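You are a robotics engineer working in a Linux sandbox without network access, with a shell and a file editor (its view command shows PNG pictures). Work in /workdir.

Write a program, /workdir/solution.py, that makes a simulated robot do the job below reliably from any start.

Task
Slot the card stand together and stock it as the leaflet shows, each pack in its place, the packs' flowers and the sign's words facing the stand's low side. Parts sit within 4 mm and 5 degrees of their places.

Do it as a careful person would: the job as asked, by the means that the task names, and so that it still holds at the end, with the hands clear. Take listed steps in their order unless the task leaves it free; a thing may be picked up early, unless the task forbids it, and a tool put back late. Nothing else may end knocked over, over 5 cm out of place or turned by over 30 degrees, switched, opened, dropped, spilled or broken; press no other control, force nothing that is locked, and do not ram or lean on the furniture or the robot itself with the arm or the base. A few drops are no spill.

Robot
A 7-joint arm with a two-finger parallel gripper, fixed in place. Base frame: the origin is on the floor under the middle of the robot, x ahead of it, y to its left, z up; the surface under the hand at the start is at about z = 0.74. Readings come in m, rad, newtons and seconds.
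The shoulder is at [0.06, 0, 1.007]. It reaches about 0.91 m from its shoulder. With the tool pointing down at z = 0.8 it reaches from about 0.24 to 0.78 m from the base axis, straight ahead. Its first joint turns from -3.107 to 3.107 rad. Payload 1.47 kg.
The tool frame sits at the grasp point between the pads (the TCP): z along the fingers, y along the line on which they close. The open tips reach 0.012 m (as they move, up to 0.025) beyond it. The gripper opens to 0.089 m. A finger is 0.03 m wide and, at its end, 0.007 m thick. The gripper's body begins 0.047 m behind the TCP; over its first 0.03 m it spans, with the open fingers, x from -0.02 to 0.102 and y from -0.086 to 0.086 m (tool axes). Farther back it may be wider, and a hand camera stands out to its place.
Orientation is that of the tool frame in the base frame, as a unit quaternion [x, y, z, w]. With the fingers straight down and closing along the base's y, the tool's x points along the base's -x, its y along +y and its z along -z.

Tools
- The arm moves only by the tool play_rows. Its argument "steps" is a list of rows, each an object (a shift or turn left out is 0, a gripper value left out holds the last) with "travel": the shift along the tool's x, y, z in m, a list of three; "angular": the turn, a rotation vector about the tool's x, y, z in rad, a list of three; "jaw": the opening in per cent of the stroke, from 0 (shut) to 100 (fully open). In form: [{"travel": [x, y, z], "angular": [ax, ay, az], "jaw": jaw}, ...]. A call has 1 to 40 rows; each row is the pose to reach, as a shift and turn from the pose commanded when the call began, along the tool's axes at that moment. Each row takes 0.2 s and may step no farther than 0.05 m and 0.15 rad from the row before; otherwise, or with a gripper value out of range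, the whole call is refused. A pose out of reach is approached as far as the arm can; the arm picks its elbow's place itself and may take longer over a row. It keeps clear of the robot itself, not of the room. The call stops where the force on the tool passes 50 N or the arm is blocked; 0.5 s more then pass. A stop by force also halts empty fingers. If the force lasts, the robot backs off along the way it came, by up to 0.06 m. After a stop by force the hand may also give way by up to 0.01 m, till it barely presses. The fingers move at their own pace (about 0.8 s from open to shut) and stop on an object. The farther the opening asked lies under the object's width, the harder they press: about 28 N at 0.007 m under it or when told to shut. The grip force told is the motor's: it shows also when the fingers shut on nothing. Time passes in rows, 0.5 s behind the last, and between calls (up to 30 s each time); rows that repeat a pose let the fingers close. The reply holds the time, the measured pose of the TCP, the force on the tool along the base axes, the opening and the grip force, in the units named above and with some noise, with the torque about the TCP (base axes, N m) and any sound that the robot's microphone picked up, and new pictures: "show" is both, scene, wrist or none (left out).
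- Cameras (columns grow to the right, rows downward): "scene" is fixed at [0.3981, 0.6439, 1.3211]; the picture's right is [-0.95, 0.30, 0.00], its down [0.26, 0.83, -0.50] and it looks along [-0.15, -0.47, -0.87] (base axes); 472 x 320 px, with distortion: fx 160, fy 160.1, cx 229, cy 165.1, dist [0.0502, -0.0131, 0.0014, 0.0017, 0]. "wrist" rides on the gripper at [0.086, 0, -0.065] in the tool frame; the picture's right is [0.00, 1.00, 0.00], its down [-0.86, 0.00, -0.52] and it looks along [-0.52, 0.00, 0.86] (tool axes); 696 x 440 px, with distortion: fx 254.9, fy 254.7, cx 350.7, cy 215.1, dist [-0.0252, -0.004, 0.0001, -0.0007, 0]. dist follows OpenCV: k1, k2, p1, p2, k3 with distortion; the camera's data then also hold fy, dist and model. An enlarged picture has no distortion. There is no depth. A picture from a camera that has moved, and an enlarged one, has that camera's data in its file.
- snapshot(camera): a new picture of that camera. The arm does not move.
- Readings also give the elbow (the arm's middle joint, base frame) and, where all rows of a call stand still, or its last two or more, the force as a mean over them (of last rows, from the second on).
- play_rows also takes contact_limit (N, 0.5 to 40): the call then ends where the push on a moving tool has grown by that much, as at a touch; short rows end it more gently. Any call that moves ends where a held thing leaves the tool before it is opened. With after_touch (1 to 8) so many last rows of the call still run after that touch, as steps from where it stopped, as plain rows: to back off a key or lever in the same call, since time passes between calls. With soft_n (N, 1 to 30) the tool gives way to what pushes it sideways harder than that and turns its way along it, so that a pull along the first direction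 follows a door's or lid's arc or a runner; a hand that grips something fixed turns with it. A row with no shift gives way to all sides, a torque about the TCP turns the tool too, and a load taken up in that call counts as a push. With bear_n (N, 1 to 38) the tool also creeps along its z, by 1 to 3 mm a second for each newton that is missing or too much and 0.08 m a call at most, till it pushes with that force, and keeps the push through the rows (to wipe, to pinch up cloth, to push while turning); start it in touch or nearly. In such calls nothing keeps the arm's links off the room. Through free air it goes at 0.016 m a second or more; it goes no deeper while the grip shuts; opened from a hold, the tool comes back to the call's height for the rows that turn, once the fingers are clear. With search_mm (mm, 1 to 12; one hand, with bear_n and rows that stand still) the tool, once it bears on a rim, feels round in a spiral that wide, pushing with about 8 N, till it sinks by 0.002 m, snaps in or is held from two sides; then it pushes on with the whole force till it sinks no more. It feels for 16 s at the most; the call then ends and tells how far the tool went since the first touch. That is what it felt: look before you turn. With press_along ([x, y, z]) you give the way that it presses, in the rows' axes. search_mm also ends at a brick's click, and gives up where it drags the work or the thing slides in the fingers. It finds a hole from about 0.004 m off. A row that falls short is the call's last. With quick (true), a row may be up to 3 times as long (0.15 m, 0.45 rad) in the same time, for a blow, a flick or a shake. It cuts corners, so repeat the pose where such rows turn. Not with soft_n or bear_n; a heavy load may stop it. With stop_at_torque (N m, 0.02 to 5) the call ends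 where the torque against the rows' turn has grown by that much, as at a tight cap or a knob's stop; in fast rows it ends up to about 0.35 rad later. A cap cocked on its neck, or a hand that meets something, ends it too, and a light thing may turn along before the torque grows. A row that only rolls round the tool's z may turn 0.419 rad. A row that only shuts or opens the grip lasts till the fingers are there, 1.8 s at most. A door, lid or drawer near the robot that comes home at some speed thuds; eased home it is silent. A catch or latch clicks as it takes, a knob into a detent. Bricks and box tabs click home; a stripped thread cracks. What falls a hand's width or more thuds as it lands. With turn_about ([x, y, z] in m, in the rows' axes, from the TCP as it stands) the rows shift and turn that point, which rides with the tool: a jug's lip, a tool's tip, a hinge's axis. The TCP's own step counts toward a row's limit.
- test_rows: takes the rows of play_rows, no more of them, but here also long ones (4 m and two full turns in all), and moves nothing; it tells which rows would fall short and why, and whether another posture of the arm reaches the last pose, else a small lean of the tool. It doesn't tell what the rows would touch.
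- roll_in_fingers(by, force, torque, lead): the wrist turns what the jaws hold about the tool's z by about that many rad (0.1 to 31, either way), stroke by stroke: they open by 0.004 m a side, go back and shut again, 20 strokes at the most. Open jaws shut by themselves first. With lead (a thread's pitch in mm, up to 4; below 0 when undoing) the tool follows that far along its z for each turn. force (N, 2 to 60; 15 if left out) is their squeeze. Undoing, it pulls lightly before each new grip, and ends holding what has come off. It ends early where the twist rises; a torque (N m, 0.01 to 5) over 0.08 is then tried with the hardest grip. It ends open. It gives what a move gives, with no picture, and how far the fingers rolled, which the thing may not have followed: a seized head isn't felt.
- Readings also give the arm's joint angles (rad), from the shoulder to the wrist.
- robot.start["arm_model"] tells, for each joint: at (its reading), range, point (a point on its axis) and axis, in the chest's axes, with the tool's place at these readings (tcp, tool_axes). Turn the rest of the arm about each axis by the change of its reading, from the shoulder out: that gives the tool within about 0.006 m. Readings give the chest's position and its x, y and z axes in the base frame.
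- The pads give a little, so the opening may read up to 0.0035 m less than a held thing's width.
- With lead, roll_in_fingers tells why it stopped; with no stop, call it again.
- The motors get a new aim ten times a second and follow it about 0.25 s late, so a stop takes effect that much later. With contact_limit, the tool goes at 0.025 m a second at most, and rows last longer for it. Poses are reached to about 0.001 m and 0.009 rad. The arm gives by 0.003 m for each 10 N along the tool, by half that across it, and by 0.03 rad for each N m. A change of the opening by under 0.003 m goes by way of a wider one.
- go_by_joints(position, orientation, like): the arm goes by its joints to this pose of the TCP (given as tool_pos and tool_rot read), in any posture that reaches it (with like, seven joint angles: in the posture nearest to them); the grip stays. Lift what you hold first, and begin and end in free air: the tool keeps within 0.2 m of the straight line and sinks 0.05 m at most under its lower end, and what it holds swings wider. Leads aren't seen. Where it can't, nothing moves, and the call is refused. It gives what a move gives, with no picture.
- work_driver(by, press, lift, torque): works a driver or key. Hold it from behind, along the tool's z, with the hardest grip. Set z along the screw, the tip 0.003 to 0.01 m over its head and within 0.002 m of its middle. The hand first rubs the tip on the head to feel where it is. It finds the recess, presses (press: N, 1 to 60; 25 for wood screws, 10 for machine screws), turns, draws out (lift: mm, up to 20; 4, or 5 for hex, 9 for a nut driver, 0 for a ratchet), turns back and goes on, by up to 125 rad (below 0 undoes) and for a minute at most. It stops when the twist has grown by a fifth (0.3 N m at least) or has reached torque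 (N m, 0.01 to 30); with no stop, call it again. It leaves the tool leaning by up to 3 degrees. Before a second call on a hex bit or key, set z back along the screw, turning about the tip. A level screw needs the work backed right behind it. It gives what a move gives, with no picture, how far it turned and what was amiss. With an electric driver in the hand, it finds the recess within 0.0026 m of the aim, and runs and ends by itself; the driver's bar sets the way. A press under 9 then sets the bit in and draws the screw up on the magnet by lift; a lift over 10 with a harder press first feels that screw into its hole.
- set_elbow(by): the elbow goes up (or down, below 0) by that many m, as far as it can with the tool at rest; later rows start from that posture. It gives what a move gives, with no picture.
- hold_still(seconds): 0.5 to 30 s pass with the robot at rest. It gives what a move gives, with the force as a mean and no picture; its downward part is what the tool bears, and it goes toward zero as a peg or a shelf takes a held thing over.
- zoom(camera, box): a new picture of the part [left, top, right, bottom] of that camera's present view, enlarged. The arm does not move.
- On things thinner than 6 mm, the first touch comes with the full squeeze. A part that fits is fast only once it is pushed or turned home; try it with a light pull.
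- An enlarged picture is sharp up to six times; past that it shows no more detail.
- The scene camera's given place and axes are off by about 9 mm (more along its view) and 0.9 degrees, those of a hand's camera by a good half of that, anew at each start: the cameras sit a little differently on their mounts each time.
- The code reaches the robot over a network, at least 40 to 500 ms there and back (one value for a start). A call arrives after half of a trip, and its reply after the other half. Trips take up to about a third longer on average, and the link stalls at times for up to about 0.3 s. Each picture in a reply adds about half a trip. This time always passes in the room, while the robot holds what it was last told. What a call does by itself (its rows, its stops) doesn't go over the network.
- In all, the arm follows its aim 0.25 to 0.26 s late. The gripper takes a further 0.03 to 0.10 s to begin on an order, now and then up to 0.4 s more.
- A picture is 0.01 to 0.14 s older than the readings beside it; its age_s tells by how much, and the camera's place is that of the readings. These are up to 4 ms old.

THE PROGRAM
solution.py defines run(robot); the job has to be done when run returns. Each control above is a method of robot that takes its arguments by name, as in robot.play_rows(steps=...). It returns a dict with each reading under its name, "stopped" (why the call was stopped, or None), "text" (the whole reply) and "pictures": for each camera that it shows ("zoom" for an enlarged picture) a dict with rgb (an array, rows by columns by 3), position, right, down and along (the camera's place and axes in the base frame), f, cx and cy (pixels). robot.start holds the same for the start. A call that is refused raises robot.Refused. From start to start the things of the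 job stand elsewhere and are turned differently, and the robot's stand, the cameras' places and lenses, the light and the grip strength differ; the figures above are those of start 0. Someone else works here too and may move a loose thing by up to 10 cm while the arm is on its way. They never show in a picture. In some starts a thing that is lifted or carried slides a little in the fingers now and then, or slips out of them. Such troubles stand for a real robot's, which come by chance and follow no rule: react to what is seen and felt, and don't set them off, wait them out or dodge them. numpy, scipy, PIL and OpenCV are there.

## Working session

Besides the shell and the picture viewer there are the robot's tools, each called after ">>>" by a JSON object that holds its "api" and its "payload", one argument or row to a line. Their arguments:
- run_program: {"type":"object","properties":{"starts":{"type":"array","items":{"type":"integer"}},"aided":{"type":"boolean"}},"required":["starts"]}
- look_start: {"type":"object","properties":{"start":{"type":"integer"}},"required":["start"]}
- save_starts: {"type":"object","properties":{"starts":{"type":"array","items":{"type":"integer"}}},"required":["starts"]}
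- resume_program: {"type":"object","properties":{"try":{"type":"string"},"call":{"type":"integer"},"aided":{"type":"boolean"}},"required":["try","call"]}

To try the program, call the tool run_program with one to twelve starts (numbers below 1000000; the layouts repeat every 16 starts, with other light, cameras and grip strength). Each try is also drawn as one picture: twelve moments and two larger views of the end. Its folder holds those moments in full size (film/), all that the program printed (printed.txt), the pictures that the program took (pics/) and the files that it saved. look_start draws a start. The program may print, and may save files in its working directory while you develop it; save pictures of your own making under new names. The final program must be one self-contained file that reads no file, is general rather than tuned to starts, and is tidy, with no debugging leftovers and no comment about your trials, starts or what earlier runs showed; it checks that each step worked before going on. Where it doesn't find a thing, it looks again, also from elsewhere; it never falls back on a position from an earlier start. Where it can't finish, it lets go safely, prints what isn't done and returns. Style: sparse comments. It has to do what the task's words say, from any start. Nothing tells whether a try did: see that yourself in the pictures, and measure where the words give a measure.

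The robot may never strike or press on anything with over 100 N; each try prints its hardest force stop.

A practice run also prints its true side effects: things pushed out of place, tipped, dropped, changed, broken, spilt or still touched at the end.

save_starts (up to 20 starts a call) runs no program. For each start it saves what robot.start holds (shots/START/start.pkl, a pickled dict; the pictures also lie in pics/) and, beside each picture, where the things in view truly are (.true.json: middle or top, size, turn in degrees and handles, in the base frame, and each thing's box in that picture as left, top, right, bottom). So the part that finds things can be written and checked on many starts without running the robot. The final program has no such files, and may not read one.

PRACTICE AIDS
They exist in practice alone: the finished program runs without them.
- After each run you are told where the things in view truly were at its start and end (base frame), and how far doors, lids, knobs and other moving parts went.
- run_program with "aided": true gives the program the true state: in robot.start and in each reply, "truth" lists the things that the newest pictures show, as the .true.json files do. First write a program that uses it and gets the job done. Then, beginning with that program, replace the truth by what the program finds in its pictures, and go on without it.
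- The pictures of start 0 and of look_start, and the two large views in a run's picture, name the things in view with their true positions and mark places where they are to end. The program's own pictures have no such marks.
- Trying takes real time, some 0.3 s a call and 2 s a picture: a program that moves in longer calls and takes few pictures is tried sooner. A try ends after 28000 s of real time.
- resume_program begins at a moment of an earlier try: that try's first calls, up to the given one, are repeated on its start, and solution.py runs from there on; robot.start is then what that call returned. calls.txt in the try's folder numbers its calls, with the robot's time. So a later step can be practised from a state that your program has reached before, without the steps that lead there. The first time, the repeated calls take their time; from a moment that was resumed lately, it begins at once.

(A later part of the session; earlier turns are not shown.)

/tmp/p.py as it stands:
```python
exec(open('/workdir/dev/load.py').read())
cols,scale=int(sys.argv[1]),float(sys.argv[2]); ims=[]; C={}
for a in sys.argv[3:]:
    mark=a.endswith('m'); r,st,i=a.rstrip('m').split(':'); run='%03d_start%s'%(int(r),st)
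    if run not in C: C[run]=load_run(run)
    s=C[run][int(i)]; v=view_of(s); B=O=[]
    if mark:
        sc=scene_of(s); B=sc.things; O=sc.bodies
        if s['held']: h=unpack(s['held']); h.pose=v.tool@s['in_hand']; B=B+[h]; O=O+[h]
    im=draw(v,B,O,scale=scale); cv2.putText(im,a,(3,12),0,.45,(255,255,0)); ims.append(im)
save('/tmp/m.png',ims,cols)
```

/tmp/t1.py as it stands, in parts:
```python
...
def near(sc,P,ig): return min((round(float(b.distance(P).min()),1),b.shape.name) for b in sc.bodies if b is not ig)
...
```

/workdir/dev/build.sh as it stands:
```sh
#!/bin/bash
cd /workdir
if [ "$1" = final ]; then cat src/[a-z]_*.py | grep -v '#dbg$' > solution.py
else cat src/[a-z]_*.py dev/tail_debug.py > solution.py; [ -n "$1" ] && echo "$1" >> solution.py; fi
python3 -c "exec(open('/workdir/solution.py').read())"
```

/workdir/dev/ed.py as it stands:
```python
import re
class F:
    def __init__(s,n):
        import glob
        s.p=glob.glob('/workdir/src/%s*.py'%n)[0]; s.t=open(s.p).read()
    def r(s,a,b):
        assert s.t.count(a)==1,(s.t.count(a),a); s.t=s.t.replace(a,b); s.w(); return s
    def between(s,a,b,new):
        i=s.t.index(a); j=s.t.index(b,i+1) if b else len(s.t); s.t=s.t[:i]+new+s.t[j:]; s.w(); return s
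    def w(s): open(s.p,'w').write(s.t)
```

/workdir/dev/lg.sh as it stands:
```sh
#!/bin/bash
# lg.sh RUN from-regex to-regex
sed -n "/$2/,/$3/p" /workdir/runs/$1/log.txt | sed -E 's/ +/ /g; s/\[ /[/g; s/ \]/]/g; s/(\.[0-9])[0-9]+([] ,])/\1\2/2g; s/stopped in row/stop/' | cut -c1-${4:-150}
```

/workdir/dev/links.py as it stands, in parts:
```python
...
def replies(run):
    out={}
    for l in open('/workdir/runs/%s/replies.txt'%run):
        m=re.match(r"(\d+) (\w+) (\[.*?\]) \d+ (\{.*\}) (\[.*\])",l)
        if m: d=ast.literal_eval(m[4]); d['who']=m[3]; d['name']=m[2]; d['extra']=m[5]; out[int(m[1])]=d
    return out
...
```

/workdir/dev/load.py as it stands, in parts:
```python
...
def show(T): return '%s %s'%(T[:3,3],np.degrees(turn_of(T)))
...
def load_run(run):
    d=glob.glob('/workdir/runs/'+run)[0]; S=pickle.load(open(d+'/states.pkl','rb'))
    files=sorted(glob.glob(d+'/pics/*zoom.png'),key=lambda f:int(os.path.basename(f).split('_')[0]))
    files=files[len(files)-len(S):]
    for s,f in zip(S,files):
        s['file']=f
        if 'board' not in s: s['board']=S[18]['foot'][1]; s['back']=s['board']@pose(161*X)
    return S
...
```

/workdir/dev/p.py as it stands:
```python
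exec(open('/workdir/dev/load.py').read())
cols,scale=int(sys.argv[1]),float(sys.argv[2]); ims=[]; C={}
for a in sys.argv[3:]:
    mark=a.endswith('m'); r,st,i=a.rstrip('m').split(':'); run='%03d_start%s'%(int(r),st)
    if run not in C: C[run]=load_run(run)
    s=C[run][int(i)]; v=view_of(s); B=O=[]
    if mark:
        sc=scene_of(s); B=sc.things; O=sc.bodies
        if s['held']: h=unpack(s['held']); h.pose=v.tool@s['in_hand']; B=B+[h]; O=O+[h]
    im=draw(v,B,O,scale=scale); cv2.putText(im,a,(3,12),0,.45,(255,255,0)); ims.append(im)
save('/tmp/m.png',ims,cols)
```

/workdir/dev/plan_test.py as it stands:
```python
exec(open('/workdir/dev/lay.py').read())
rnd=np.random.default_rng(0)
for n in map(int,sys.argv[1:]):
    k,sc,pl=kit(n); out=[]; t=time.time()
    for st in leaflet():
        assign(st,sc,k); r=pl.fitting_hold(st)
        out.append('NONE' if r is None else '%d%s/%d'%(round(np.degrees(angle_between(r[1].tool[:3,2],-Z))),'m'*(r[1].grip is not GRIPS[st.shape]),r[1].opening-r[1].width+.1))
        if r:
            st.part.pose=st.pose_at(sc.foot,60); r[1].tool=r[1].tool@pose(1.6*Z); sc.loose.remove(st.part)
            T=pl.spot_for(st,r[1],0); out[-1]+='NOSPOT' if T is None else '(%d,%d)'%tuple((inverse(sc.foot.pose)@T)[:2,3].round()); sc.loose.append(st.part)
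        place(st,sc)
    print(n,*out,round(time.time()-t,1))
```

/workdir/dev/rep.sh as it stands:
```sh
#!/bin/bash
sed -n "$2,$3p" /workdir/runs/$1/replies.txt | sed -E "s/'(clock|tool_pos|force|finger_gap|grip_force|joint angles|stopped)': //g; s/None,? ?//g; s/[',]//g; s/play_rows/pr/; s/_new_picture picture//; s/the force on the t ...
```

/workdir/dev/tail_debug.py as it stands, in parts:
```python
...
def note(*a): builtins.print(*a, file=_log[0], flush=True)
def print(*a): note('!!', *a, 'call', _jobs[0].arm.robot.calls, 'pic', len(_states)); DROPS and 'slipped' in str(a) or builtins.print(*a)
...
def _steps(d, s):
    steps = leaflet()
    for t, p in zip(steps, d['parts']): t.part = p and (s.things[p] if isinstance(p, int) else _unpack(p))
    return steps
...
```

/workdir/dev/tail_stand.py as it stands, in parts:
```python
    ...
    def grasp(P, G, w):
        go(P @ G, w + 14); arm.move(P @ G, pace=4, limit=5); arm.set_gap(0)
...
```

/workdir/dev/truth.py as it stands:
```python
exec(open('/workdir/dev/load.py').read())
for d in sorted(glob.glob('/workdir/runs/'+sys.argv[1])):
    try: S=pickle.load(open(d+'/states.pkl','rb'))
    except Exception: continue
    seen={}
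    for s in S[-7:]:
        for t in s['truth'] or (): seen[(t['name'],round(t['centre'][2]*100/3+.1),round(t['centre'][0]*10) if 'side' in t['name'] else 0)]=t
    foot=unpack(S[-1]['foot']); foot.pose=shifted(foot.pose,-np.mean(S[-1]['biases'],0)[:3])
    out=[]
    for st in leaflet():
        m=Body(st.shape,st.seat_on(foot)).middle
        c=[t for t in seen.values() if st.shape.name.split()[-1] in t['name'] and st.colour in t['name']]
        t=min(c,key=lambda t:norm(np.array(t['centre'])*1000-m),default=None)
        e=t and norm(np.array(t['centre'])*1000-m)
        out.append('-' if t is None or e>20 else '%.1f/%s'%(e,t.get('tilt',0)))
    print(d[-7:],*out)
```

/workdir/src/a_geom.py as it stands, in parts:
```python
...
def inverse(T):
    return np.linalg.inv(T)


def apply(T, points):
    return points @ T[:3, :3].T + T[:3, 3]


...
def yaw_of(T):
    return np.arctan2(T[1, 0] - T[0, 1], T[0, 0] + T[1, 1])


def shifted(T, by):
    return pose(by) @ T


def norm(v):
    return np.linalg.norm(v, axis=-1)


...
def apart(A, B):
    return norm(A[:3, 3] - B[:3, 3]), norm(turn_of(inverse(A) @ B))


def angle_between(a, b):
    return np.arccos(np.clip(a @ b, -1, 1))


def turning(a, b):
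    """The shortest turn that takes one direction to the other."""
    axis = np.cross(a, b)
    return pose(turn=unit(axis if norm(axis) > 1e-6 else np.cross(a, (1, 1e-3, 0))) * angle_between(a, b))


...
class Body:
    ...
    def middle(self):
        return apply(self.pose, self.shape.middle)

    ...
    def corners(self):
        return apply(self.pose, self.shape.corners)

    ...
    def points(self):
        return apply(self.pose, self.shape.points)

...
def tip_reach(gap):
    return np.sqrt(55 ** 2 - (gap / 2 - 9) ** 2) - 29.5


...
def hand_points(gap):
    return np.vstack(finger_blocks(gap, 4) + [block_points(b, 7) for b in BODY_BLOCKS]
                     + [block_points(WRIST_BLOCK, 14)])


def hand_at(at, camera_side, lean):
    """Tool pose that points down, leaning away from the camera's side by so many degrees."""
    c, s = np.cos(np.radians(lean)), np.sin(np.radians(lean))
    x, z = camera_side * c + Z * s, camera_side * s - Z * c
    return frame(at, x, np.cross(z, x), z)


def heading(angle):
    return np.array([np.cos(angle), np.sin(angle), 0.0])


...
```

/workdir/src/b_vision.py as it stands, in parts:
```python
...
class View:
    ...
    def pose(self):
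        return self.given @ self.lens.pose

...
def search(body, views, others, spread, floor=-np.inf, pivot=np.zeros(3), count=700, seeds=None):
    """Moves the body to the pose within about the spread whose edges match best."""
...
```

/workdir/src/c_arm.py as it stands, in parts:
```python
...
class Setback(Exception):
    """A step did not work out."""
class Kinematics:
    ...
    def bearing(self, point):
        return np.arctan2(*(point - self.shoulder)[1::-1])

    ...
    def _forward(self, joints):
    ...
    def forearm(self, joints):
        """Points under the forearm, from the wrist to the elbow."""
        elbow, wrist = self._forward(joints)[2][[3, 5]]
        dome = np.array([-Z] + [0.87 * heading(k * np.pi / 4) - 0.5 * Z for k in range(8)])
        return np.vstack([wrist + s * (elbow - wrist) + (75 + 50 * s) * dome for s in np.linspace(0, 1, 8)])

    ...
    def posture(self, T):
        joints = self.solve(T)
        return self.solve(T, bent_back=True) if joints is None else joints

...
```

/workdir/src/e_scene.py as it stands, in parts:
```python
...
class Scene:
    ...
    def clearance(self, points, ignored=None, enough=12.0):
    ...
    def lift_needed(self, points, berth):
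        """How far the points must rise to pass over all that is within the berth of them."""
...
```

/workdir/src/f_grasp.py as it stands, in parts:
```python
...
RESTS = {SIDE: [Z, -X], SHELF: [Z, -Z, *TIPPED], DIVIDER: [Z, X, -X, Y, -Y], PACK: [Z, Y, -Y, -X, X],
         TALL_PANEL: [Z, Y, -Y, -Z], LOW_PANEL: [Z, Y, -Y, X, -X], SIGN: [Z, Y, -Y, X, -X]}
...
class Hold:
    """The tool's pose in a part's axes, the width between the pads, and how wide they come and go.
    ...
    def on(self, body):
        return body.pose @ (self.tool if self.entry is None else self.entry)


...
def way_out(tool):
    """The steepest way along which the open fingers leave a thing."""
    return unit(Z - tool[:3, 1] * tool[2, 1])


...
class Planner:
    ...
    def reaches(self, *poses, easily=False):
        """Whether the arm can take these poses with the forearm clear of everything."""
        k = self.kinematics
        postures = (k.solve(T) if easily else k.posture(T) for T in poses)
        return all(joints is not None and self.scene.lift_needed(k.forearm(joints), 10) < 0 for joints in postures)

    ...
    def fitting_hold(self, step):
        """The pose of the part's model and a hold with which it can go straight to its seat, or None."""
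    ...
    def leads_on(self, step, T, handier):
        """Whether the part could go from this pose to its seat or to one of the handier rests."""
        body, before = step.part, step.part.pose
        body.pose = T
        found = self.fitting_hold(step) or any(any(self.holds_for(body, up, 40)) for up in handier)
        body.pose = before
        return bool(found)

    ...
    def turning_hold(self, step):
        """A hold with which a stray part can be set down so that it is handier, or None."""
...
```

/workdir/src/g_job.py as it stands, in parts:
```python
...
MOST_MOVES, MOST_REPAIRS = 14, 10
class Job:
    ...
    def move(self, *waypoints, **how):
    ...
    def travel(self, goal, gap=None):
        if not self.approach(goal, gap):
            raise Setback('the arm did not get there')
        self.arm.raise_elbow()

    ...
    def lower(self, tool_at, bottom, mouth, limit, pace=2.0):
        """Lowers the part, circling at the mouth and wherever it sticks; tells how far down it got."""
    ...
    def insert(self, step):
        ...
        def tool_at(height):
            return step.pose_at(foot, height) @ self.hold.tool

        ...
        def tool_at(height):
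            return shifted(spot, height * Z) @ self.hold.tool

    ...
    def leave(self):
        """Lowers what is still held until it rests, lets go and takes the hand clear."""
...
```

```bash
cd /workdir && dev/lg.sh 022_start67 '^middle tall' 'SKIPPED' 120 | grep -v "hues\|  *foot\| board\|elbow" | awk '/seen/{l=$0; next} {if(l)print l; l=""; print}' | head -70; echo; dev/lg.sh 022_start68 '^front tall' 'stray' 120; dev/lg.sh 022_start74 '^front shelf' 'hues' 120; python3 dev/p.py 3 0.6 22:67:91m 22:67:95m 22:68:60m 22:68:61m 22:68:62m 22:68:63m
```

```text
middle tall panel 537.3 call 242
 hold True 4.0 18.0 [-0. -10.59 95.7] [-113.4 -113.4 -25.1] lean 25
 look 0.97 [-0.5 -0.3 -0.0] [0.0 0.0 0.0]
 gap 4.1 4.0 [1.1, 0.8, 0.0] [-0.62 -0.6 -1.0] [-0.0 0.2 -0.0]
INJECT 2 15
!! middle tall panel: it slipped out of the fingers call 253 pic 84
 stray 0.95 [106.9 236.2 56.5] [0.4 -0. 0.8]
 stray 0.83 [108.4 236.4 54.1] [0.4 0.0 0.8]
 stray 0.75 [107.0 236.3 56.4] [-0.4 -0. -0.8]
 stray 0.51 [181.5 68.2 30.9] [-0.4 0. 0.9]
 seen 0.95 [73.3 236.6 -35.5] [41.5 -0.2 175.0]
orient tall panel [0.972, 0.9, 0.7, 0.7]
 hold False 4 16 [0. 90.64 28.2] [100.8 -100.8 41.7] lean 51
 gap 16.1 4 [-1.1, -2.0, 2.0] [53.75 -16.0 -55.1] [-0.0 -0.0 -0.1]
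!! middle tall panel: the fingers did not close on it as planned call 285 pic 93
 seen 0.97 [73.8 236.5 -35.] [41.4 -0.9 174.8]
orient tall panel [0.981, 0.9, 0.7, 0.7]
 hold False 4 16 [-0. 101.25 62.3] [100.8 100.8 -41.7] lean 51
 gap 16.0 4 [0.3, 1.1, -0.5] [-33.13 6.8 -31.3] [0.0 0.0 -0.2]
!! middle tall panel: the fingers did not close on it as planned call 302 pic 97
 seen 0.57 [73.7 236.1 -38.5] [41.0 -7.5 172.5]
 stray 0.92 [107.8 229.3 58.0] [-0.4 0.1 0.8]
 stray 0.69 [107.8 229.4 58.0] [-0.4 -0.1 -0.8]
 seen 0.98 [74.7 237.2 -32.9] [9.7 26.4 -2.1]
orient tall panel [0.986, 0.9, 0.7, 0.7]
 scoop [0. 12.33 3.3] [30. 0. 0.]
 hold False 4 25 [-0. 28.43 109.6] [127.2 -127.2 0.] lean 9
 gap 5.8 4 [-0.6, 0.6, 1.0] [0.06 0.0 0.1] [-0.4 0.4 0.0]
 spot [50.46 279.0 1.0] [0. 0. -0.1]
 stuck 18.5
 down 18.4 -3 [0.0, -0.1, 0.7] stop
 set [-0.96 0.5 18.3] [0.2 0.1 0.2] [0.0, -0.1, 0.7]
 seen 0.45 [40.5 276.4 -40.9] [-0.1 0.5 -0.1]
 stray 0.93 [86.6 278.7 42.0] [-0.8 0. 0.5]
 stray 0.77 [85.3 278.6 43.9] [-0.8 0. 0.5]
 seen 0.97 [35.0 278.5 -33.3] [0.1 57.7 -0.1]
orient tall panel [0.981, 0.9, 0.7, 0.7]
 seen 0.97 [111.0 278.6 -49.1] [0.1 3.6 -0.1]
orient tall panel [0.97, 0.9, 0.6, 0.6]
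 aside tall panel 4
 gap 4.0 4 [0.4, 0.0, 0.2] [0.54 -0.9 0.0] [-0.5 0.2 0.1]
 spot [100.82 12.7 -1.5] [0. 0. -0.1]
 set [0.08 0.1 0.4] [0.1 0.1 0.0] [-0.1, -0.8, 4.3]
 seen 0.5 [36.04 278.1 -30.6] [-0.0 65.7 -0.1]
 stray 0.9 [94.02 278.6 20.8] [-1. 0. -0.]
 stray 0.52 [145.8 177.4 74.4] [-0.5 0.8 -0.1]
 seen 0.89 [35.3 278.5 -30.0] [0.2 90.2 -0.0]
orient tall panel [0.884, 0.8, 0.6, 0.6]
 seen 0.91 [52.5 278.8 -19.4] [0.2 -0.0 -0.1]
orient low panel [0.925, 0.9, 0.5, 0.5]
 aside low panel 4
 gap 4.2 4 [0.0, 0.9, 0.2] [-0.63 -0.4 0.7] [-0.1 0.0 0.0]
 spot [-108.96 97.2 -1.5] [0. 0. -0.1]
 set [2.17 -0.3 0.5] [0.0 -0.3 -0.0] [0.9, -0.3, -0.1]
 seen 0.9 [35.24 278.5 -30.1] [0.2 90.1 -0.0]
orient tall panel [0.893, 0.8, 0.6, 0.6]
 scoop [-0. 10.98 4.] [40. 0. -0.]
 hold False 4 29 [-0. 5.09 -10.3] [11.7 -11.7 89.4] lean 50
 gap 10.6 4 [-2.2, -1.2, 2.5] [-0.41 0.3 -2.4] [-0.0 0.0 -0.4]
!! middle tall panel: it slipped out of the fingers call 472 pic 137
 stray 0.9 [101.48 279.2 21.0] [-1. 0. -0.]
 stray 0.78 [101.6 279.3 23.3] [-1. 0. 0.0]
 stray 0.56 [182.3 94.8 33.1] [0.4 -0.0 -0.9]
 stray 0.54 [184.8 81.0 30.4] [0.4 0.0 0.9]
 seen 0.97 [43. 279.5 -29.7] [0.0 90.3 -0.0]
orient tall panel [0.982, 0.9, 0.6, 0.6]
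 scoop [0. 10.97 3.9] [40. 0. -0.]
 hold False 4 29 [0. -10.37 -10.6] [11.7 -11.7 89.4] lean 50
 gap 13.9 4 [-2.6, -3.5, 4.4] [1.36 0.9 -1.4] [-1.0 -0.0 -0.5]
 spot [50.14 279.1 92.1] [0.0 -180. -0.]

front tall panel 336.4 call 164
 hold True 4.0 18.0 [-0. -10.59 95.7] [-113.4 -113.4 -25.1] lean 25
 look 0.93 [-0.1 0.1 -0.0] [0.0 0.0 -0.]
 gap 3.8 4.0 [0.1, -0.1, 0.0] [0.47 0.0 0.2] [0.1 -0.1 -0.1]
INJECT 9 15
!! front tall panel: it slipped out of the fingers call 174 pic 60
 foot 0.59 [-0.4 0.5 -0.1] [0. 0. -0.0]
 foot 0.47 [6.0 -1.9 0.0] [0. 0. -2.4]
 foot 0.64 [-0.1 0.1 0.1] [0. 0. -0.0]
!! front tall panel: the stand was not found call 185 pic 64
 foot 0.62 [0.1 -0.2 -0.2] [0. 0. -0.0]
 board 0.97 [-0.0 0.1 -0.1] [-0. -0. 0.0]
 foot 0.62 [-0.2 0.5 0.3] [0. 0. 0.0]
 stray 0.9 [-103.45 31.5 12.9] [-0.9 -0. -0.2]
front shelf 180.2 call 95
 hold True 20.6 34.6 [-0. -6.6 24.62] [-119.2 -119.2 -15.7] lean 15
 look 0.93 [0.5 -0.2 0.0] [0. -0.0 -0.0]
 gap 21.0 20.6 [-0.2, 0.4, 0.5] [-0.27 0.0 0.0] [-0.1 -0.0 -0.0]
 TRUE SLIP stand shelf [0.56 0.4 -3.8] 1
 held 0.86 [0.1 0.0 -0.1] [-0.0 0.0 -0.0]
 foot 0.96 [0.2 -0.0 0.0] [0. 0. -0.0]
 down 38.1 38 [-0.5, 0.7, -0.3] None
 TRUE SLIP stand shelf [0.62 0.4 -3.3] 1
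 held 0.88 [0.0 0.1 -0.1] [0.0 0.0 0.0]
 foot 0.92 [0.0 0.1 0.0] [0. 0. -0.0]
 down 28.5 28 [0.4, 0.4, -0.1] None
 TRUE SLIP stand shelf [-0.53 -0.2 -3.8] 1
 held 0.8 [0.04 0.0 -0.2] [-0.0 0.0 -0.0]
 foot 0.92 [0.0 0.0 0.0] [0. 0. 0.]
 stuck 3.0
 down 2.8 -3 [0.2, 0.7, 1.7] stop
 held 0.77 [-0.0 0.0 -0.1] [-0.0 0.0 -0.0]
 foot 0.94 [-0.1 -0.1 0.0] [0. 0. -0.0]
 stuck 2.7
 down 2.6 -3 [-4.1, 0.1, 3.8] stop
 TRUE SLIP stand shelf [0.21 -0.0 -3.6] 0
 held 0.79 [0.0 0.0 -0.1] [0.0 0.0 0.0]
 foot 0.96 [1.0 0.2 0.0] [0. 0. 0.1]
 stuck 2.2
 down 2.2 -3 [-2.8, -1.5, 3.0] stop
 foot 0.97 [0.1 -0.0 -0.2] [0. 0. 0.0]
 seen 0.91 [0.4 0.1 0.0] [0.1 -0.3 0.1]
hues []
```

View /tmp/m.png

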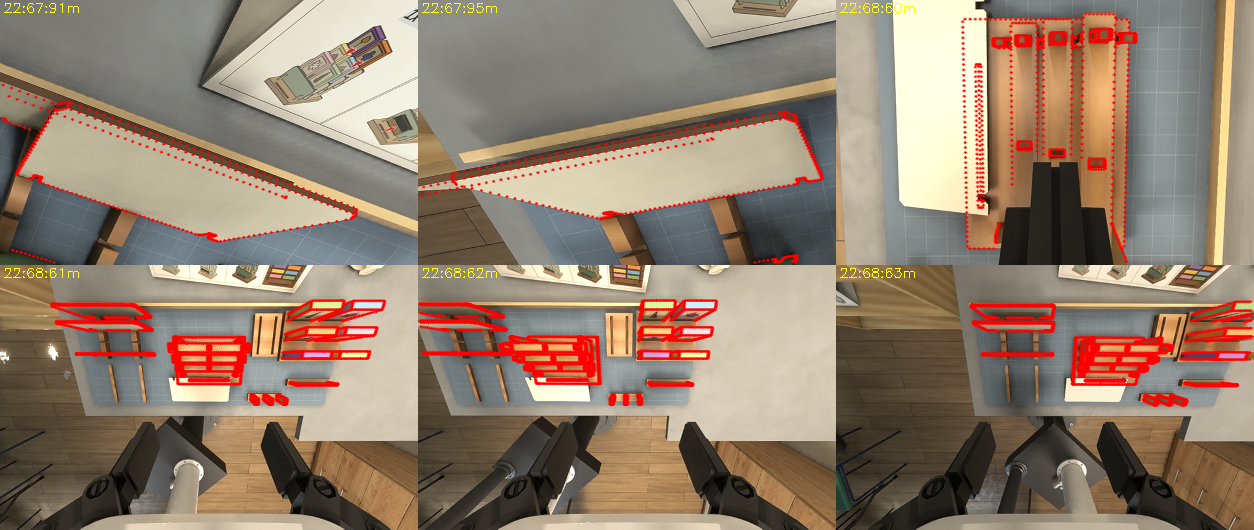

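```bash
cd /workdir && dev/rep.sh 022_start67 280 286 260; dev/rep.sh 022_start67 296 302 260; dev/lg.sh 022_start67 'gap 13.9' 'SKIPPED' 120 | grep -v "hues\|  *foot\| board\|elbow" | awk '/seen/{l=$0; next} {if(l)print l; l=""; print}'; python3 dev/truth.py '022*' | cut -c1-250
```

```text
280 pr [look_at approach] 6 {634.0 [0.1815 0.5634 0.9326] [0.3 0.1 -0.5] 0.089 0.0 [1.26 0.281 0.079 1.829 0.086 0.888 -0.595] } []
281 zoom [glances look_at ] 0 {} []
282 pr [travel approach] 16 {650.2 [0.3601 0.5952 0.9446] [-0.4 -0.7 0.2] 0.0161 0.0 [0.754 1.173 0.25 0.506 0.614 1.763 -1.237] } []
283 pr [advance pick] 25 {654.8 [0.3605 0.5953 0.8675] [-1.1 -2.0 2.0] 0.0161 0.1 [0.744 1.187 0.243 0.684 0.6 1.621 -1.367] "stopped in row 19: "} []
284 pr [advance pick set_gap] 2 {656.1 [0.3593 0.5954 0.8667] [0.0 -0.2 1.1] 0.0161 0.0 [0.742 1.178 0.243 0.702 0.6 1.613 -1.372] } []
285 pr [advance pick] 9 {658.2 [0.3647 0.5997 0.8837] [-0.1 -0.4 -0.3] 0.0161 0.1 [0.763 1.321 0.284 0.403 0.564 1.74 -1.272] } [out of reach approached as far as the arm can: row 5 (row 5: the arm is stretched; short by 0.007 m and 0.0 rad)]
286 pr [complete recover] 3 {659.7 [0.3648 0.5997 0.8838] [0.6 0.1 -0.2] 0.0161 0.1 [0.763 1.321 0.284 0.403 0.564 1.74 -1.272] } []
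296 go_by_joints [glances look_at swing_over take_posture] 0 {679.1 [0.1541 0.6224 0.9724] [-0.9 0.0 -0.2] 0.089 0.0 [1.389 0.41 0.04 1.534 -0.024 1.025 0.051] } []
297 pr [look_at approach] 6 {681.9 [0.1524 0.6247 0.9317] [0.5 0.4 0.1] 0.089 0.2 [1.388 0.447 0.045 1.597 -0.031 0.925 0.058] } []
298 zoom [glances look_at ] 0 {} []
299 pr [travel approach] 24 {701.7 [0.3722 0.5952 0.8777] [-0.3 1.8 -0.9] 0.016 0.1 [0.81 1.346 -0.024 0.349 0.838 1.792 1.792] } [out of reach approached as far as the arm can: row 21 (row 21: the arm is stretched; short by 0.006 m and 0.035 rad)]
300 pr [advance pick] 5 {703.7 [0.3735 0.5948 0.8656] [0.3 1.1 -0.5] 0.016 0.0 [0.759 1.333 0.215 0.421 0.621 1.726 1.82] "stopped in row 5: "} []
301 pr [advance pick set_gap] 2 {704.9 [0.3736 0.5947 0.8656] [-0.3 -0.3 -0.1] 0.016 0.1 [0.759 1.333 0.215 0.421 0.621 1.726 1.82] } []
302 pr [advance pick] 9 {706.2 [0.3739 0.5959 0.8704] [-0.9 -0.1 -0.9] 0.016 0.1 [0.754 1.358 0.278 0.368 0.567 1.738 1.847] } [out of reach approached as far as the arm can: row 2 (row 2: the arm is stretched; short by 0.005 m and 0.0 rad)]
 gap 13.9 4 [-2.6, -3.5, 4.4] [1.36 0.9 -1.4] [-1.0 -0.0 -0.5]
 spot [50.14 279.1 92.1] [0.0 -180. -0.]
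 stuck 6.1
 stuck 4.8
 stuck 3.5
 down 3.1 -3 [0.9, 0.1, 1.1] stop
 set [0.18 -0.1 -3.1] [-0.1 0.1 -0.0] [0.9, 0.1, 1.1]
 seen 0.96 [37.0 278.4 42.0] [0.1 179.9 0.0]
orient tall panel [0.949, 0.9, 0.8, 0.8]
 hold False 4 16 [0. -7.12 -12.2] [-35.1 -35.1 -84.9] lean 45
 gap 4.0 4 [0.0, 0.0, -0.5] [-1.37 -0.8 0.9] [0.1 -0.0 -0.0]
 spot [-71.11 199.4 98.5] [-41.7 100.8 -100.8]
 set [-0.13 -0.0 0.3] [0.2 -0.0 -0.0] [0.6, -0.2, 0.6]
 seen 0.97 [-83.6 197.9 48.0] [-41.6 100.7 -100.8]
orient tall panel [0.977, 0.9, 0.7, 0.7]
 hold False 4 16 [-0. -46.13 92.1] [-100.8 -100.8 -41.7] lean 45
 gap 3.9 4 [-0.9, 0.3, 0.7] [0.21 0.2 0.1] [0.0 -0.0 -0.0]
 spot [13.14 279.2 1.1] [0. 0. -0.0]
 down -0.1 -3 [0.7, 0.4, 0.0] stop
 set [0.58 0.3 0.0] [0.0 -0.0 -0.2] [0.7, 0.4, 0.0]
 seen 0.96 [0.2 279.8 -49.1] [0.1 -0.0 -0.2]
orient tall panel [0.977, 0.9, 0.6, 0.6]
 hold True 4.0 18.0 [-0. -10.59 95.7] [-113.4 -113.4 -25.1] lean 25
 gap 3.9 4.0 [-1.0, -0.6, -0.4] [1.16 1.8 0.6] [0.3 -0.2 0.1]
 watch 5 1.0
 held 0.94 [0.0 -0.5 -0.1] [-0.1 -0.0 0.0]
 down 56.7 57 [-0.6, -0.5, -0.6] None
 watch 5 1.0
 held 0.94 [-0.0 -0.1 -0.0] [-0.0 -0. -0.0]
 down -0.3 -3 [-1.5, -1.8, 3.7] None
!! SKIPPED middle tall panel call 585 pic 160
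start64 0.8/0 0.9/0 0.9/0 1.0/0 1.3/0 1.5/0 1.6/0 1.5/0 1.9/0 - - - - - - - - - -
start67 1.2/0 1.3/0 1.5/0 1.3/0 1.4/0 - - 1.7/0 1.7/0 - - - - - - - - - -
start68 1.0/0 0.7/0 0.8/0 1.3/0 1.2/0 1.3/0 1.4/0 1.3/0 1.4/0 - - - - - - - - - -
start69 1.0/0 0.9/0 0.8/0 0.9/0 1.0/0 1.6/0 1.5/0 1.6/0 1.8/0 - - - - - - - - - -
start70 1.6/0 1.0/0 0.8/0 0.8/0 1.1/0 1.6/0 1.5/0 1.4/0 1.6/0 - - - - - - - - - -
start74 - 1.7/0 1.8/0 1.8/0 1.7/0 2.4/0 2.3/0 2.3/0 2.5/0 - - - - - - - - - -
start75 - 1.5/0 1.3/0 1.4/0 1.4/0 1.9/0 2.0/0 2.0/0 1.8/0 - - - - - - - - - -
start76 0.9/0 0.7/0 0.5/0 0.8/0 0.6/0 1.4/0 1.2/0 1.2/0 1.1/0 - - - - - - - - - -
```

```bash
cd /workdir && cat > /tmp/j.py <<'EOF'
import re,glob,sys
for d in sorted(glob.glob('runs/02[12]*')):
    L=[]
    for l in open(d+'/replies.txt'):
        m=re.search(r"'joint angles': (\[.*?\])",l)
        if m: L.append((eval(m.group(1))[3],l.split()[0],re.search(r"\[(.*?)\]",l).group(1).replace("'",''),'stretched' in l))
    L.sort(); print(d[5:],L[:2],sum(x[3] for x in L))
EOF
python3 /tmp/j.py; python3 - <<'EOF'
exec(open('/workdir/dev/load.py').read())
S=load_run('022_start67'); s=S[92]; k=Kinematics.__new__(Kinematics); k.__dict__=s['kin']; print(k.low,k.high)
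for j in (0,.1,.2,.3,.35,.4,.5,.6,.7,.8,1): 
    p=k._forward(np.array([0,1,0,j,0,1,0]))[2]; print(j,round(norm(p[5]-p[1]),1),end='; ')
sc=scene_of(s); print()
for q in ([0.744,1.187,0.243,0.684,0.6,1.621,-1.367],[0.759,1.333,0.215,0.421,0.621,1.726,1.82]):
    T=k._forward(np.array(q))[0]; print(show(inverse(sc.foot.pose)@T), k.posture(T), sc.clearance(apply(T,hand_points(16))), sc.lift_needed(k.forearm(np.array(q)),10), sc.clearance(k.forearm(np.array(q)),enough=60))
EOF
```

```text
021_start48 [(0.332, '511', 'look_at, swing_over', True), (0.581, '509', 'look_at, approach', False)] 1
021_start51 [(0.88, '36', 'look_at, approach', False), (1.415, '44', 'look_at, approach', False)] 0
021_start52 [(0.576, '359', 'travel, approach', False), (0.728, '403', 'look_at, approach', False)] 0
021_start53 [(0.827, '669', 'look_at, approach', False), (0.829, '671', 'look_at, swing_over', False)] 0
021_start54 [(0.312, '463', 'look_at, swing_over', True), (0.344, '634', 'run, run, leave', True)] 11
021_start55 [(0.841, '424', 'look_at, approach', False), (0.965, '478', 'glances, look_at, swing_over, take_posture', False)] 0
021_start57 [(0.571, '520', 'travel, approach', False), (0.695, '359', 'look_at, approach', False)] 0
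021_start58 [(0.906, '296', 'travel, approach', False), (0.977, '367', 'advance, pick', False)] 0
021_start59 [(1.595, '52', 'look_at, approach', False), (1.785, '42', 'look_at, approach', False)] 0
021_start60 [(0.365, '197', 'look_at, swing_over', True), (0.368, '569', 'look_at, swing_over', False)] 1
021_start62 [(0.721, '341', 'travel, approach', False), (0.733, '465', 'look_at, swing_over', False)] 0
021_start63 [(0.429, '293', 'travel, approach', False), (0.627, '448', 'glances, look_at, swing_over, take_posture', False)] 0
022_start64 [(0.429, '374', 'look_at, approach', False), (0.429, '376', 'look_at, swing_over', False)] 1
022_start67 [(0.349, '299', 'travel, approach', True), (0.368, '302', 'advance, pick', True)] 5
022_start68 [(0.496, '240', 'look_at, swing_over', True), (0.6, '238', 'look_at, approach', False)] 1
022_start69 [(0.749, '329', 'glances, look_at, swing_over, take_posture', False), (0.75, '374', 'look_at, approach', False)] 0
022_start70 [(0.321, '476', 'look_at, swing_over', True), (0.457, '470', 'advance, set_down', False)] 2
022_start74 [(0.604, '288', 'look_at, approach', False), (0.606, '290', 'look_at, swing_over', False)] 0
022_start75 [(0.646, '233', 'look_at, approach', False), (0.852, '208', 'look_at, approach', False)] 0
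022_start76 [(0.323, '595', 'look_at, swing_over', True), (0.389, '652', 'look_at, swing_over', True)] 5
[-3.01 -0.9  -3.01 -0.01 -3.01 -1.62 -3.01] [3.01 2.02 3.01 3.12 3.01 3.07 3.01]
0 636.0; 0.1 641.6; 0.2 645.6; 0.3 648.0; 0.35 648.6; 0.4 648.8; 0.5 648.0; 0.6 645.6; 0.7 641.6; 0.8 636.0; 1 620.0; 
[119.12 146.87 116.15] [-100.31  -82.66  -16.28] [ 0.81  1.18  0.04  0.67  0.78  1.67 -1.41] -0.6668539970935115 -96.5297520648038 60.0
[128.74 135.3  114.63] [-95.89 116.98  69.58] [0.79 1.32 0.04 0.43 0.78 1.75 1.79] -0.481753587457149 -75.15315809965716 39.734753735878954
```

```bash
cd /workdir && cat > /tmp/e.py <<'EOF'
import sys; sys.path.insert(0,'/workdir/dev')
from ed import F
f=F('f')
f.between("    def has_room(","    def fitting_hold(",'''    def way_up(self, tool, opening):
        """Poses by which the open hand leaves this one, until it is above all that is near."""
        for distance in (0, 12, 28, 45, 65, 85, 110, 140):
            T = shifted(tool, distance * way_out(tool))
            yield T
            if distance > 40 and self.scene.lift_needed(apply(T, hand_points(opening)[::9]), 6) < 0:
                return

    def has_room(self, body, tool, hold, margin):
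        """Whether the hand can come to this pose, shut on the body, open and leave."""
        sweep = chain([(tool, hold.width)], ((T, hold.opening) for T in self.way_up(tool, hold.opening)))
        return all(self.scene.clearance(apply(T, hand_points(gap)), body, margin) >= margin for T, gap in sweep)

''')
f.t+='''
    def drag_for(self, step):
        """Where fingertips can press on a level part, and a shift that gives room to grasp it, or None."""
        scene, body = self.scene, step.part
        if abs(body.pose[2, :3] @ body.shape.basis[2]) < 0.99:
            return None
        top = (*apply(body.pose, body.shape.centroid)[:2], body.corners[:, 2].max() + tip_reach(DRAG_GAP))
        presses = [hand_at(top, heading(self.kinematics.bearing(body.middle) + swing), 0) for swing in (0, 1.5, -1.5)]
        tips, rim = Hold(presses[0], DRAG_GAP, DRAG_GAP), body.points[body.points[:, 2] > body.middle[2]] + Z
        for length, k in product((18, 35, 60), range(8)):
            way = np.outer(np.linspace(0, length, 5), heading(yaw_of(scene.board.pose) + k * np.pi / 4))
            if all(scene.clearance(rim + by, body) > 0.5 for by in way[1:]):
                roomy = [T for T in presses if all(self.has_room(body, shifted(T, by), tips, 2) for by in way)
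                         and self.reaches(shifted(T, 120 * Z), shifted(T, way[-1]), easily=True)]
                if roomy and self.leads_on(step, shifted(body.pose, way[-2]), RESTS[step.shape]):
                    return roomy[0], way[-1]
        return None
'''
f.r("SKEWS = ","DRAG_GAP = 8\nSKEWS = ")
F('a').r("import islice, product","import chain, islice, product")
g=F('g')
g.r("MOST_MOVES, MOST_REPAIRS = 14, 10","MOST_MOVES, MOST_REPAIRS = 24, 10")
g.r("clear = shifted(grasp, 45 * way_out(grasp))","*_, clear = self.planner.way_up(grasp, hold.opening)")
g.r("""            self.move(shifted(arm.aim, 45 * way_out(grasp)), pace=5, rest=0)
""","""            self.move(shifted(arm.aim, (clear - grasp)[:3, 3]), pace=5, rest=0)
""")
g.r("""        if not self.move(shifted(arm.aim, 22 * way_out(grasp)), pace=5, rest=0):
            raise Setback('it did not come free')
""","""        self.draw_out()

    def draw_out(self):
        \"\"\"Lifts the part a little, straightening it first so that it cannot jam in a slot.\"\"\"
        body, tool = self.held, self.arm.aim
        if 0.02 < angle_between(body.pose[:3, 2], Z) < 0.18:
            upright = pose(body.pose[:3, 3]) @ turning(body.pose[:3, 2], Z) @ pose(-body.pose[:3, 3])
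            tool = shifted(upright @ tool, (body.corners - apply(upright, body.corners))[:, 2].max() * Z)
        if not self.move(tool, shifted(tool, 22 * way_out(tool)), pace=5, rest=0):
            raise Setback('it did not come free')
""")
g.r("""        def tool_at(height):
            return shifted(spot, height * Z) @ self.hold.tool

""","""        def tool_at(height, aside=0):
            return shifted(spot, height * Z) @ self.hold.tool @ pose(aside * Y)

""")
g.r("""            self.lower(tool_at, -3, np.inf, 6)
""","""            if all(self.lower(partial(tool_at, aside=y), -3, np.inf, 6) > 14 for y in (0, 2, -2, 4, -4)):
                raise Setback('it does not go into the rack')
""")
F('a').r("import lru_cache","import lru_cache, partial")
g.r("""    def make_room(self, stray):
""","""    def drag_clear(self, step):
        \"\"\"Draws a part that lies flat away from its neighbours; tells whether there was a way to.\"\"\"
        plan = self.planner.drag_for(step)
        if plan:
            press, shift = plan
            self.travel(press, DRAG_GAP)
            self.move(shifted(press, -3 * Z), pace=3, limit=3, rest=1)
            note('  drag', shift, show(inverse(press) @ self.arm.pose), self.arm.reply['force'])  #dbg
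            if apart(self.arm.pose, press)[0] < 4:
                pressed = shifted(self.arm.aim, -1.5 * Z)
                self.move(pressed, shifted(pressed, shift), pace=3, limit=15, rest=1)
                note('  dragged', show(inverse(press) @ self.arm.pose), self.arm.reply['force'])  #dbg
            self.move(shifted(self.arm.aim, 30 * Z), pace=6, rest=0)
        return bool(plan)

    def make_room(self, stray):
""")
g.r("if self.make_room(body):","if self.drag_clear(step) or self.make_room(body):")
g.r("""        step.misses += 6
""","""        step.misses += MOST_MOVES // 3
""").r("lenient = step.misses > 5 and","lenient = step.misses >= MOST_MOVES // 3 and")
EOF
python3 /tmp/e.py && time python3 dev/plan_test.py 0 4 6 10 12; cat > /tmp/h3.py <<'EOF'
exec(open('/workdir/dev/load.py').read())
for a in sys.argv[1:]:
    run,pic,name=a.split(':'); pic=int(pic)
    S=load_run(run); s=S[pic]; sc=scene_of(s); steps=_steps(s,sc); st=[t for t in steps if t.name==name][0]
    k=Kinematics.__new__(Kinematics); k.__dict__=s['kin']; P=Planner(sc,k)
    t=time.time(); print(run,pic,name,st.part in sc.loose,apply(inverse(sc.foot.pose),st.part.middle),st.part.pose[2,:3])
    fh=P.fitting_hold(st); h=P.turning_hold(st)
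    print('  ',bool(fh),round(time.time()-t,1),'s')
    if h: print('  ',h.width,h.opening,show(h.tool),h.entry is not None and show(inverse(h.tool)@h.entry),'lean',np.degrees(angle_between(h.on(st.part)[:3,2],-Z)))
    else:
        t=time.time(); d=P.drag_for(st); print('  drag',d and (show(inverse(sc.board.pose)@d[0]),d[1]@sc.board.pose[:3,:3]),round(time.time()-t,1))
EOF
python3 /tmp/h3.py '022_start76:172:sign' '022_start67:92:middle tall panel' '022_start67:134:middle tall panel' '020_start35:121:middle tall panel' '020_start35:335:yellow pack'
```

```text
0 0/14(3,140) 0/14(101,-42) 15/14(101,0) 15/14(101,0) 15/14(101,0) 25/14(50,280) 25/14(50,280) 25/14(50,280) 0/14(13,280) 8/14(-25,154) 8/14(-39,154) 8/14(-11,154) 0/14(-25,154) 0/14(-53,-182) 0/14(3,154) 15/14(-53,-182) 0/14(59,154) 0/14(-53,-182) 40m/14(-109,0) 2.0
4 0/14(3,140) 0/14(101,-42) 15/14(101,0) 15/14(101,0) 15/14(101,0) 25/14(50,280) 25/14(50,280) 25/14(50,280) 0/14(13,280) 8/14(-25,154) 8/14(-39,154) 8/14(-11,154) 15/14(-25,154) 0/14(-53,-182) 0/14(3,154) 30/14(101,84) 0/14(59,154) 0/14(-53,-182) 40m/14(13,280) 2.1
6 0/14(3,140) 0/14(101,-42) 15/14(101,0) 15/14(101,0) 15/14(101,0) 25/14(50,280) 25/14(50,280) 40/14(50,280) 0/14(13,280) 8/14(-25,154) 8/14(-39,154) 8/14(-11,154) 15/14(-25,154) 30/14(-53,-182) 0/14(3,154) 40/14(73,154) 0/14(59,154) 0/14(-53,-182) 40/14(-109,0) 3.0
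10 0/14(3,140) 0/14(101,-42) 15/14(101,0) 15/14(101,0) 15/14(101,0) 25/14(50,280) 25/14(50,280) 25/14(50,280) 0/14(13,280) 8/14(-25,154) 8/14(-39,-154) 8/14(-25,154) 0/14(-25,154) 0/14(-53,-182) 0/14(3,154) 0/14(-53,-182) 0/14(59,154) 0/14(-53,-182) 40m/14(124,280) 1.7
12 0/14(3,140) 0/14(101,-42) 15/14(101,0) 15/14(101,0) 15/14(101,0) 25/14(50,280) 25/14(50,280) 25/14(50,280) 0/14(13,280) 8/14(-25,154) 8/14(-39,154) 8/14(-25,154) 15/14(-25,154) 15/14(-53,-182) 15/14(3,154) 30/14(101,84) 0/14(59,154) 0/14(-53,-182) 40m/14(13,280) 2.4
022_start76 172 sign True [  74.25 -190.59    0.42] [-1.  0.  0.]
   False 2.2 s
  drag ('[ -24.29 -184.38   27.19] [163.28  75.76  -0.  ]', array([-12.73,  12.73,   0.  ])) 2.0
022_start67 92 middle tall panel True [106.8  236.46  56.24] [ 0.45 -0.    0.89]
   False 10.6 s
   4 16 [-0.   90.63 28.2 ] [100.84 100.84 -41.77] False lean 50.90052855919863
022_start67 134 middle tall panel True [ 93.87 278.4   21.02] [-1.  0. -0.]
   False 13.3 s
   4 29 [ -0.     0.69 -11.08] [-0. -0. 90.] [ 0.   10.98  4.  ] [40. -0. -0.] lean 49.82966591901895
020_start35 121 middle tall panel True [ 50.21 279.48  41.29] [-0.85  0.    0.52]
   False 9.1 s
  drag None 0.0
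020_start35 335 yellow pack True [  71.79 -384.32   22.93] [1. 0. 0.]
   False 3.1 s
  drag None 0.1
real	0m11.874s
user	0m11.943s
sys	0m0.078s
```

```bash
cd /workdir && cat > /tmp/e.py <<'EOF'
import sys; sys.path.insert(0,'/workdir/dev')
from ed import F
F('f').r("""        return self.reaches(grasp, shifted(grasp, (body.corners[:, 2].max() + 90 - grasp[2, 3]) * Z), easily=easily)
""","""        *_, clear = self.way_up(grasp, hold.opening)
        lifted = shifted(grasp, (body.corners[:, 2].max() + 90 - grasp[2, 3]) * Z)
        return self.reaches(grasp, clear, lifted, easily=easily)
""")
EOF
python3 /tmp/e.py; python3 /tmp/h3.py '022_start67:92:middle tall panel' '022_start76:172:sign'; dev/build.sh "DROPS={'side':.5,'shelf':.4,'divider':.55,'pack':.45,'sign':.7,'low panel':.3,'tall panel':.2}"
```

```text
022_start67 92 middle tall panel True [106.8  236.46  56.24] [ 0.45 -0.    0.89]
   False 14.2 s
   4 21 [-0.   99.75 96.61] [100.84 100.84 -41.77] [-0.    3.45  0.45] [15.  0. -0.] lean 43.49140124487961
022_start76 172 sign True [  74.25 -190.59    0.42] [-1.  0.  0.]
   False 2.5 s
  drag ('[ -24.29 -184.38   27.19] [163.28  75.76  -0.  ]', array([-12.73,  12.73,   0.  ])) 2.3
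```

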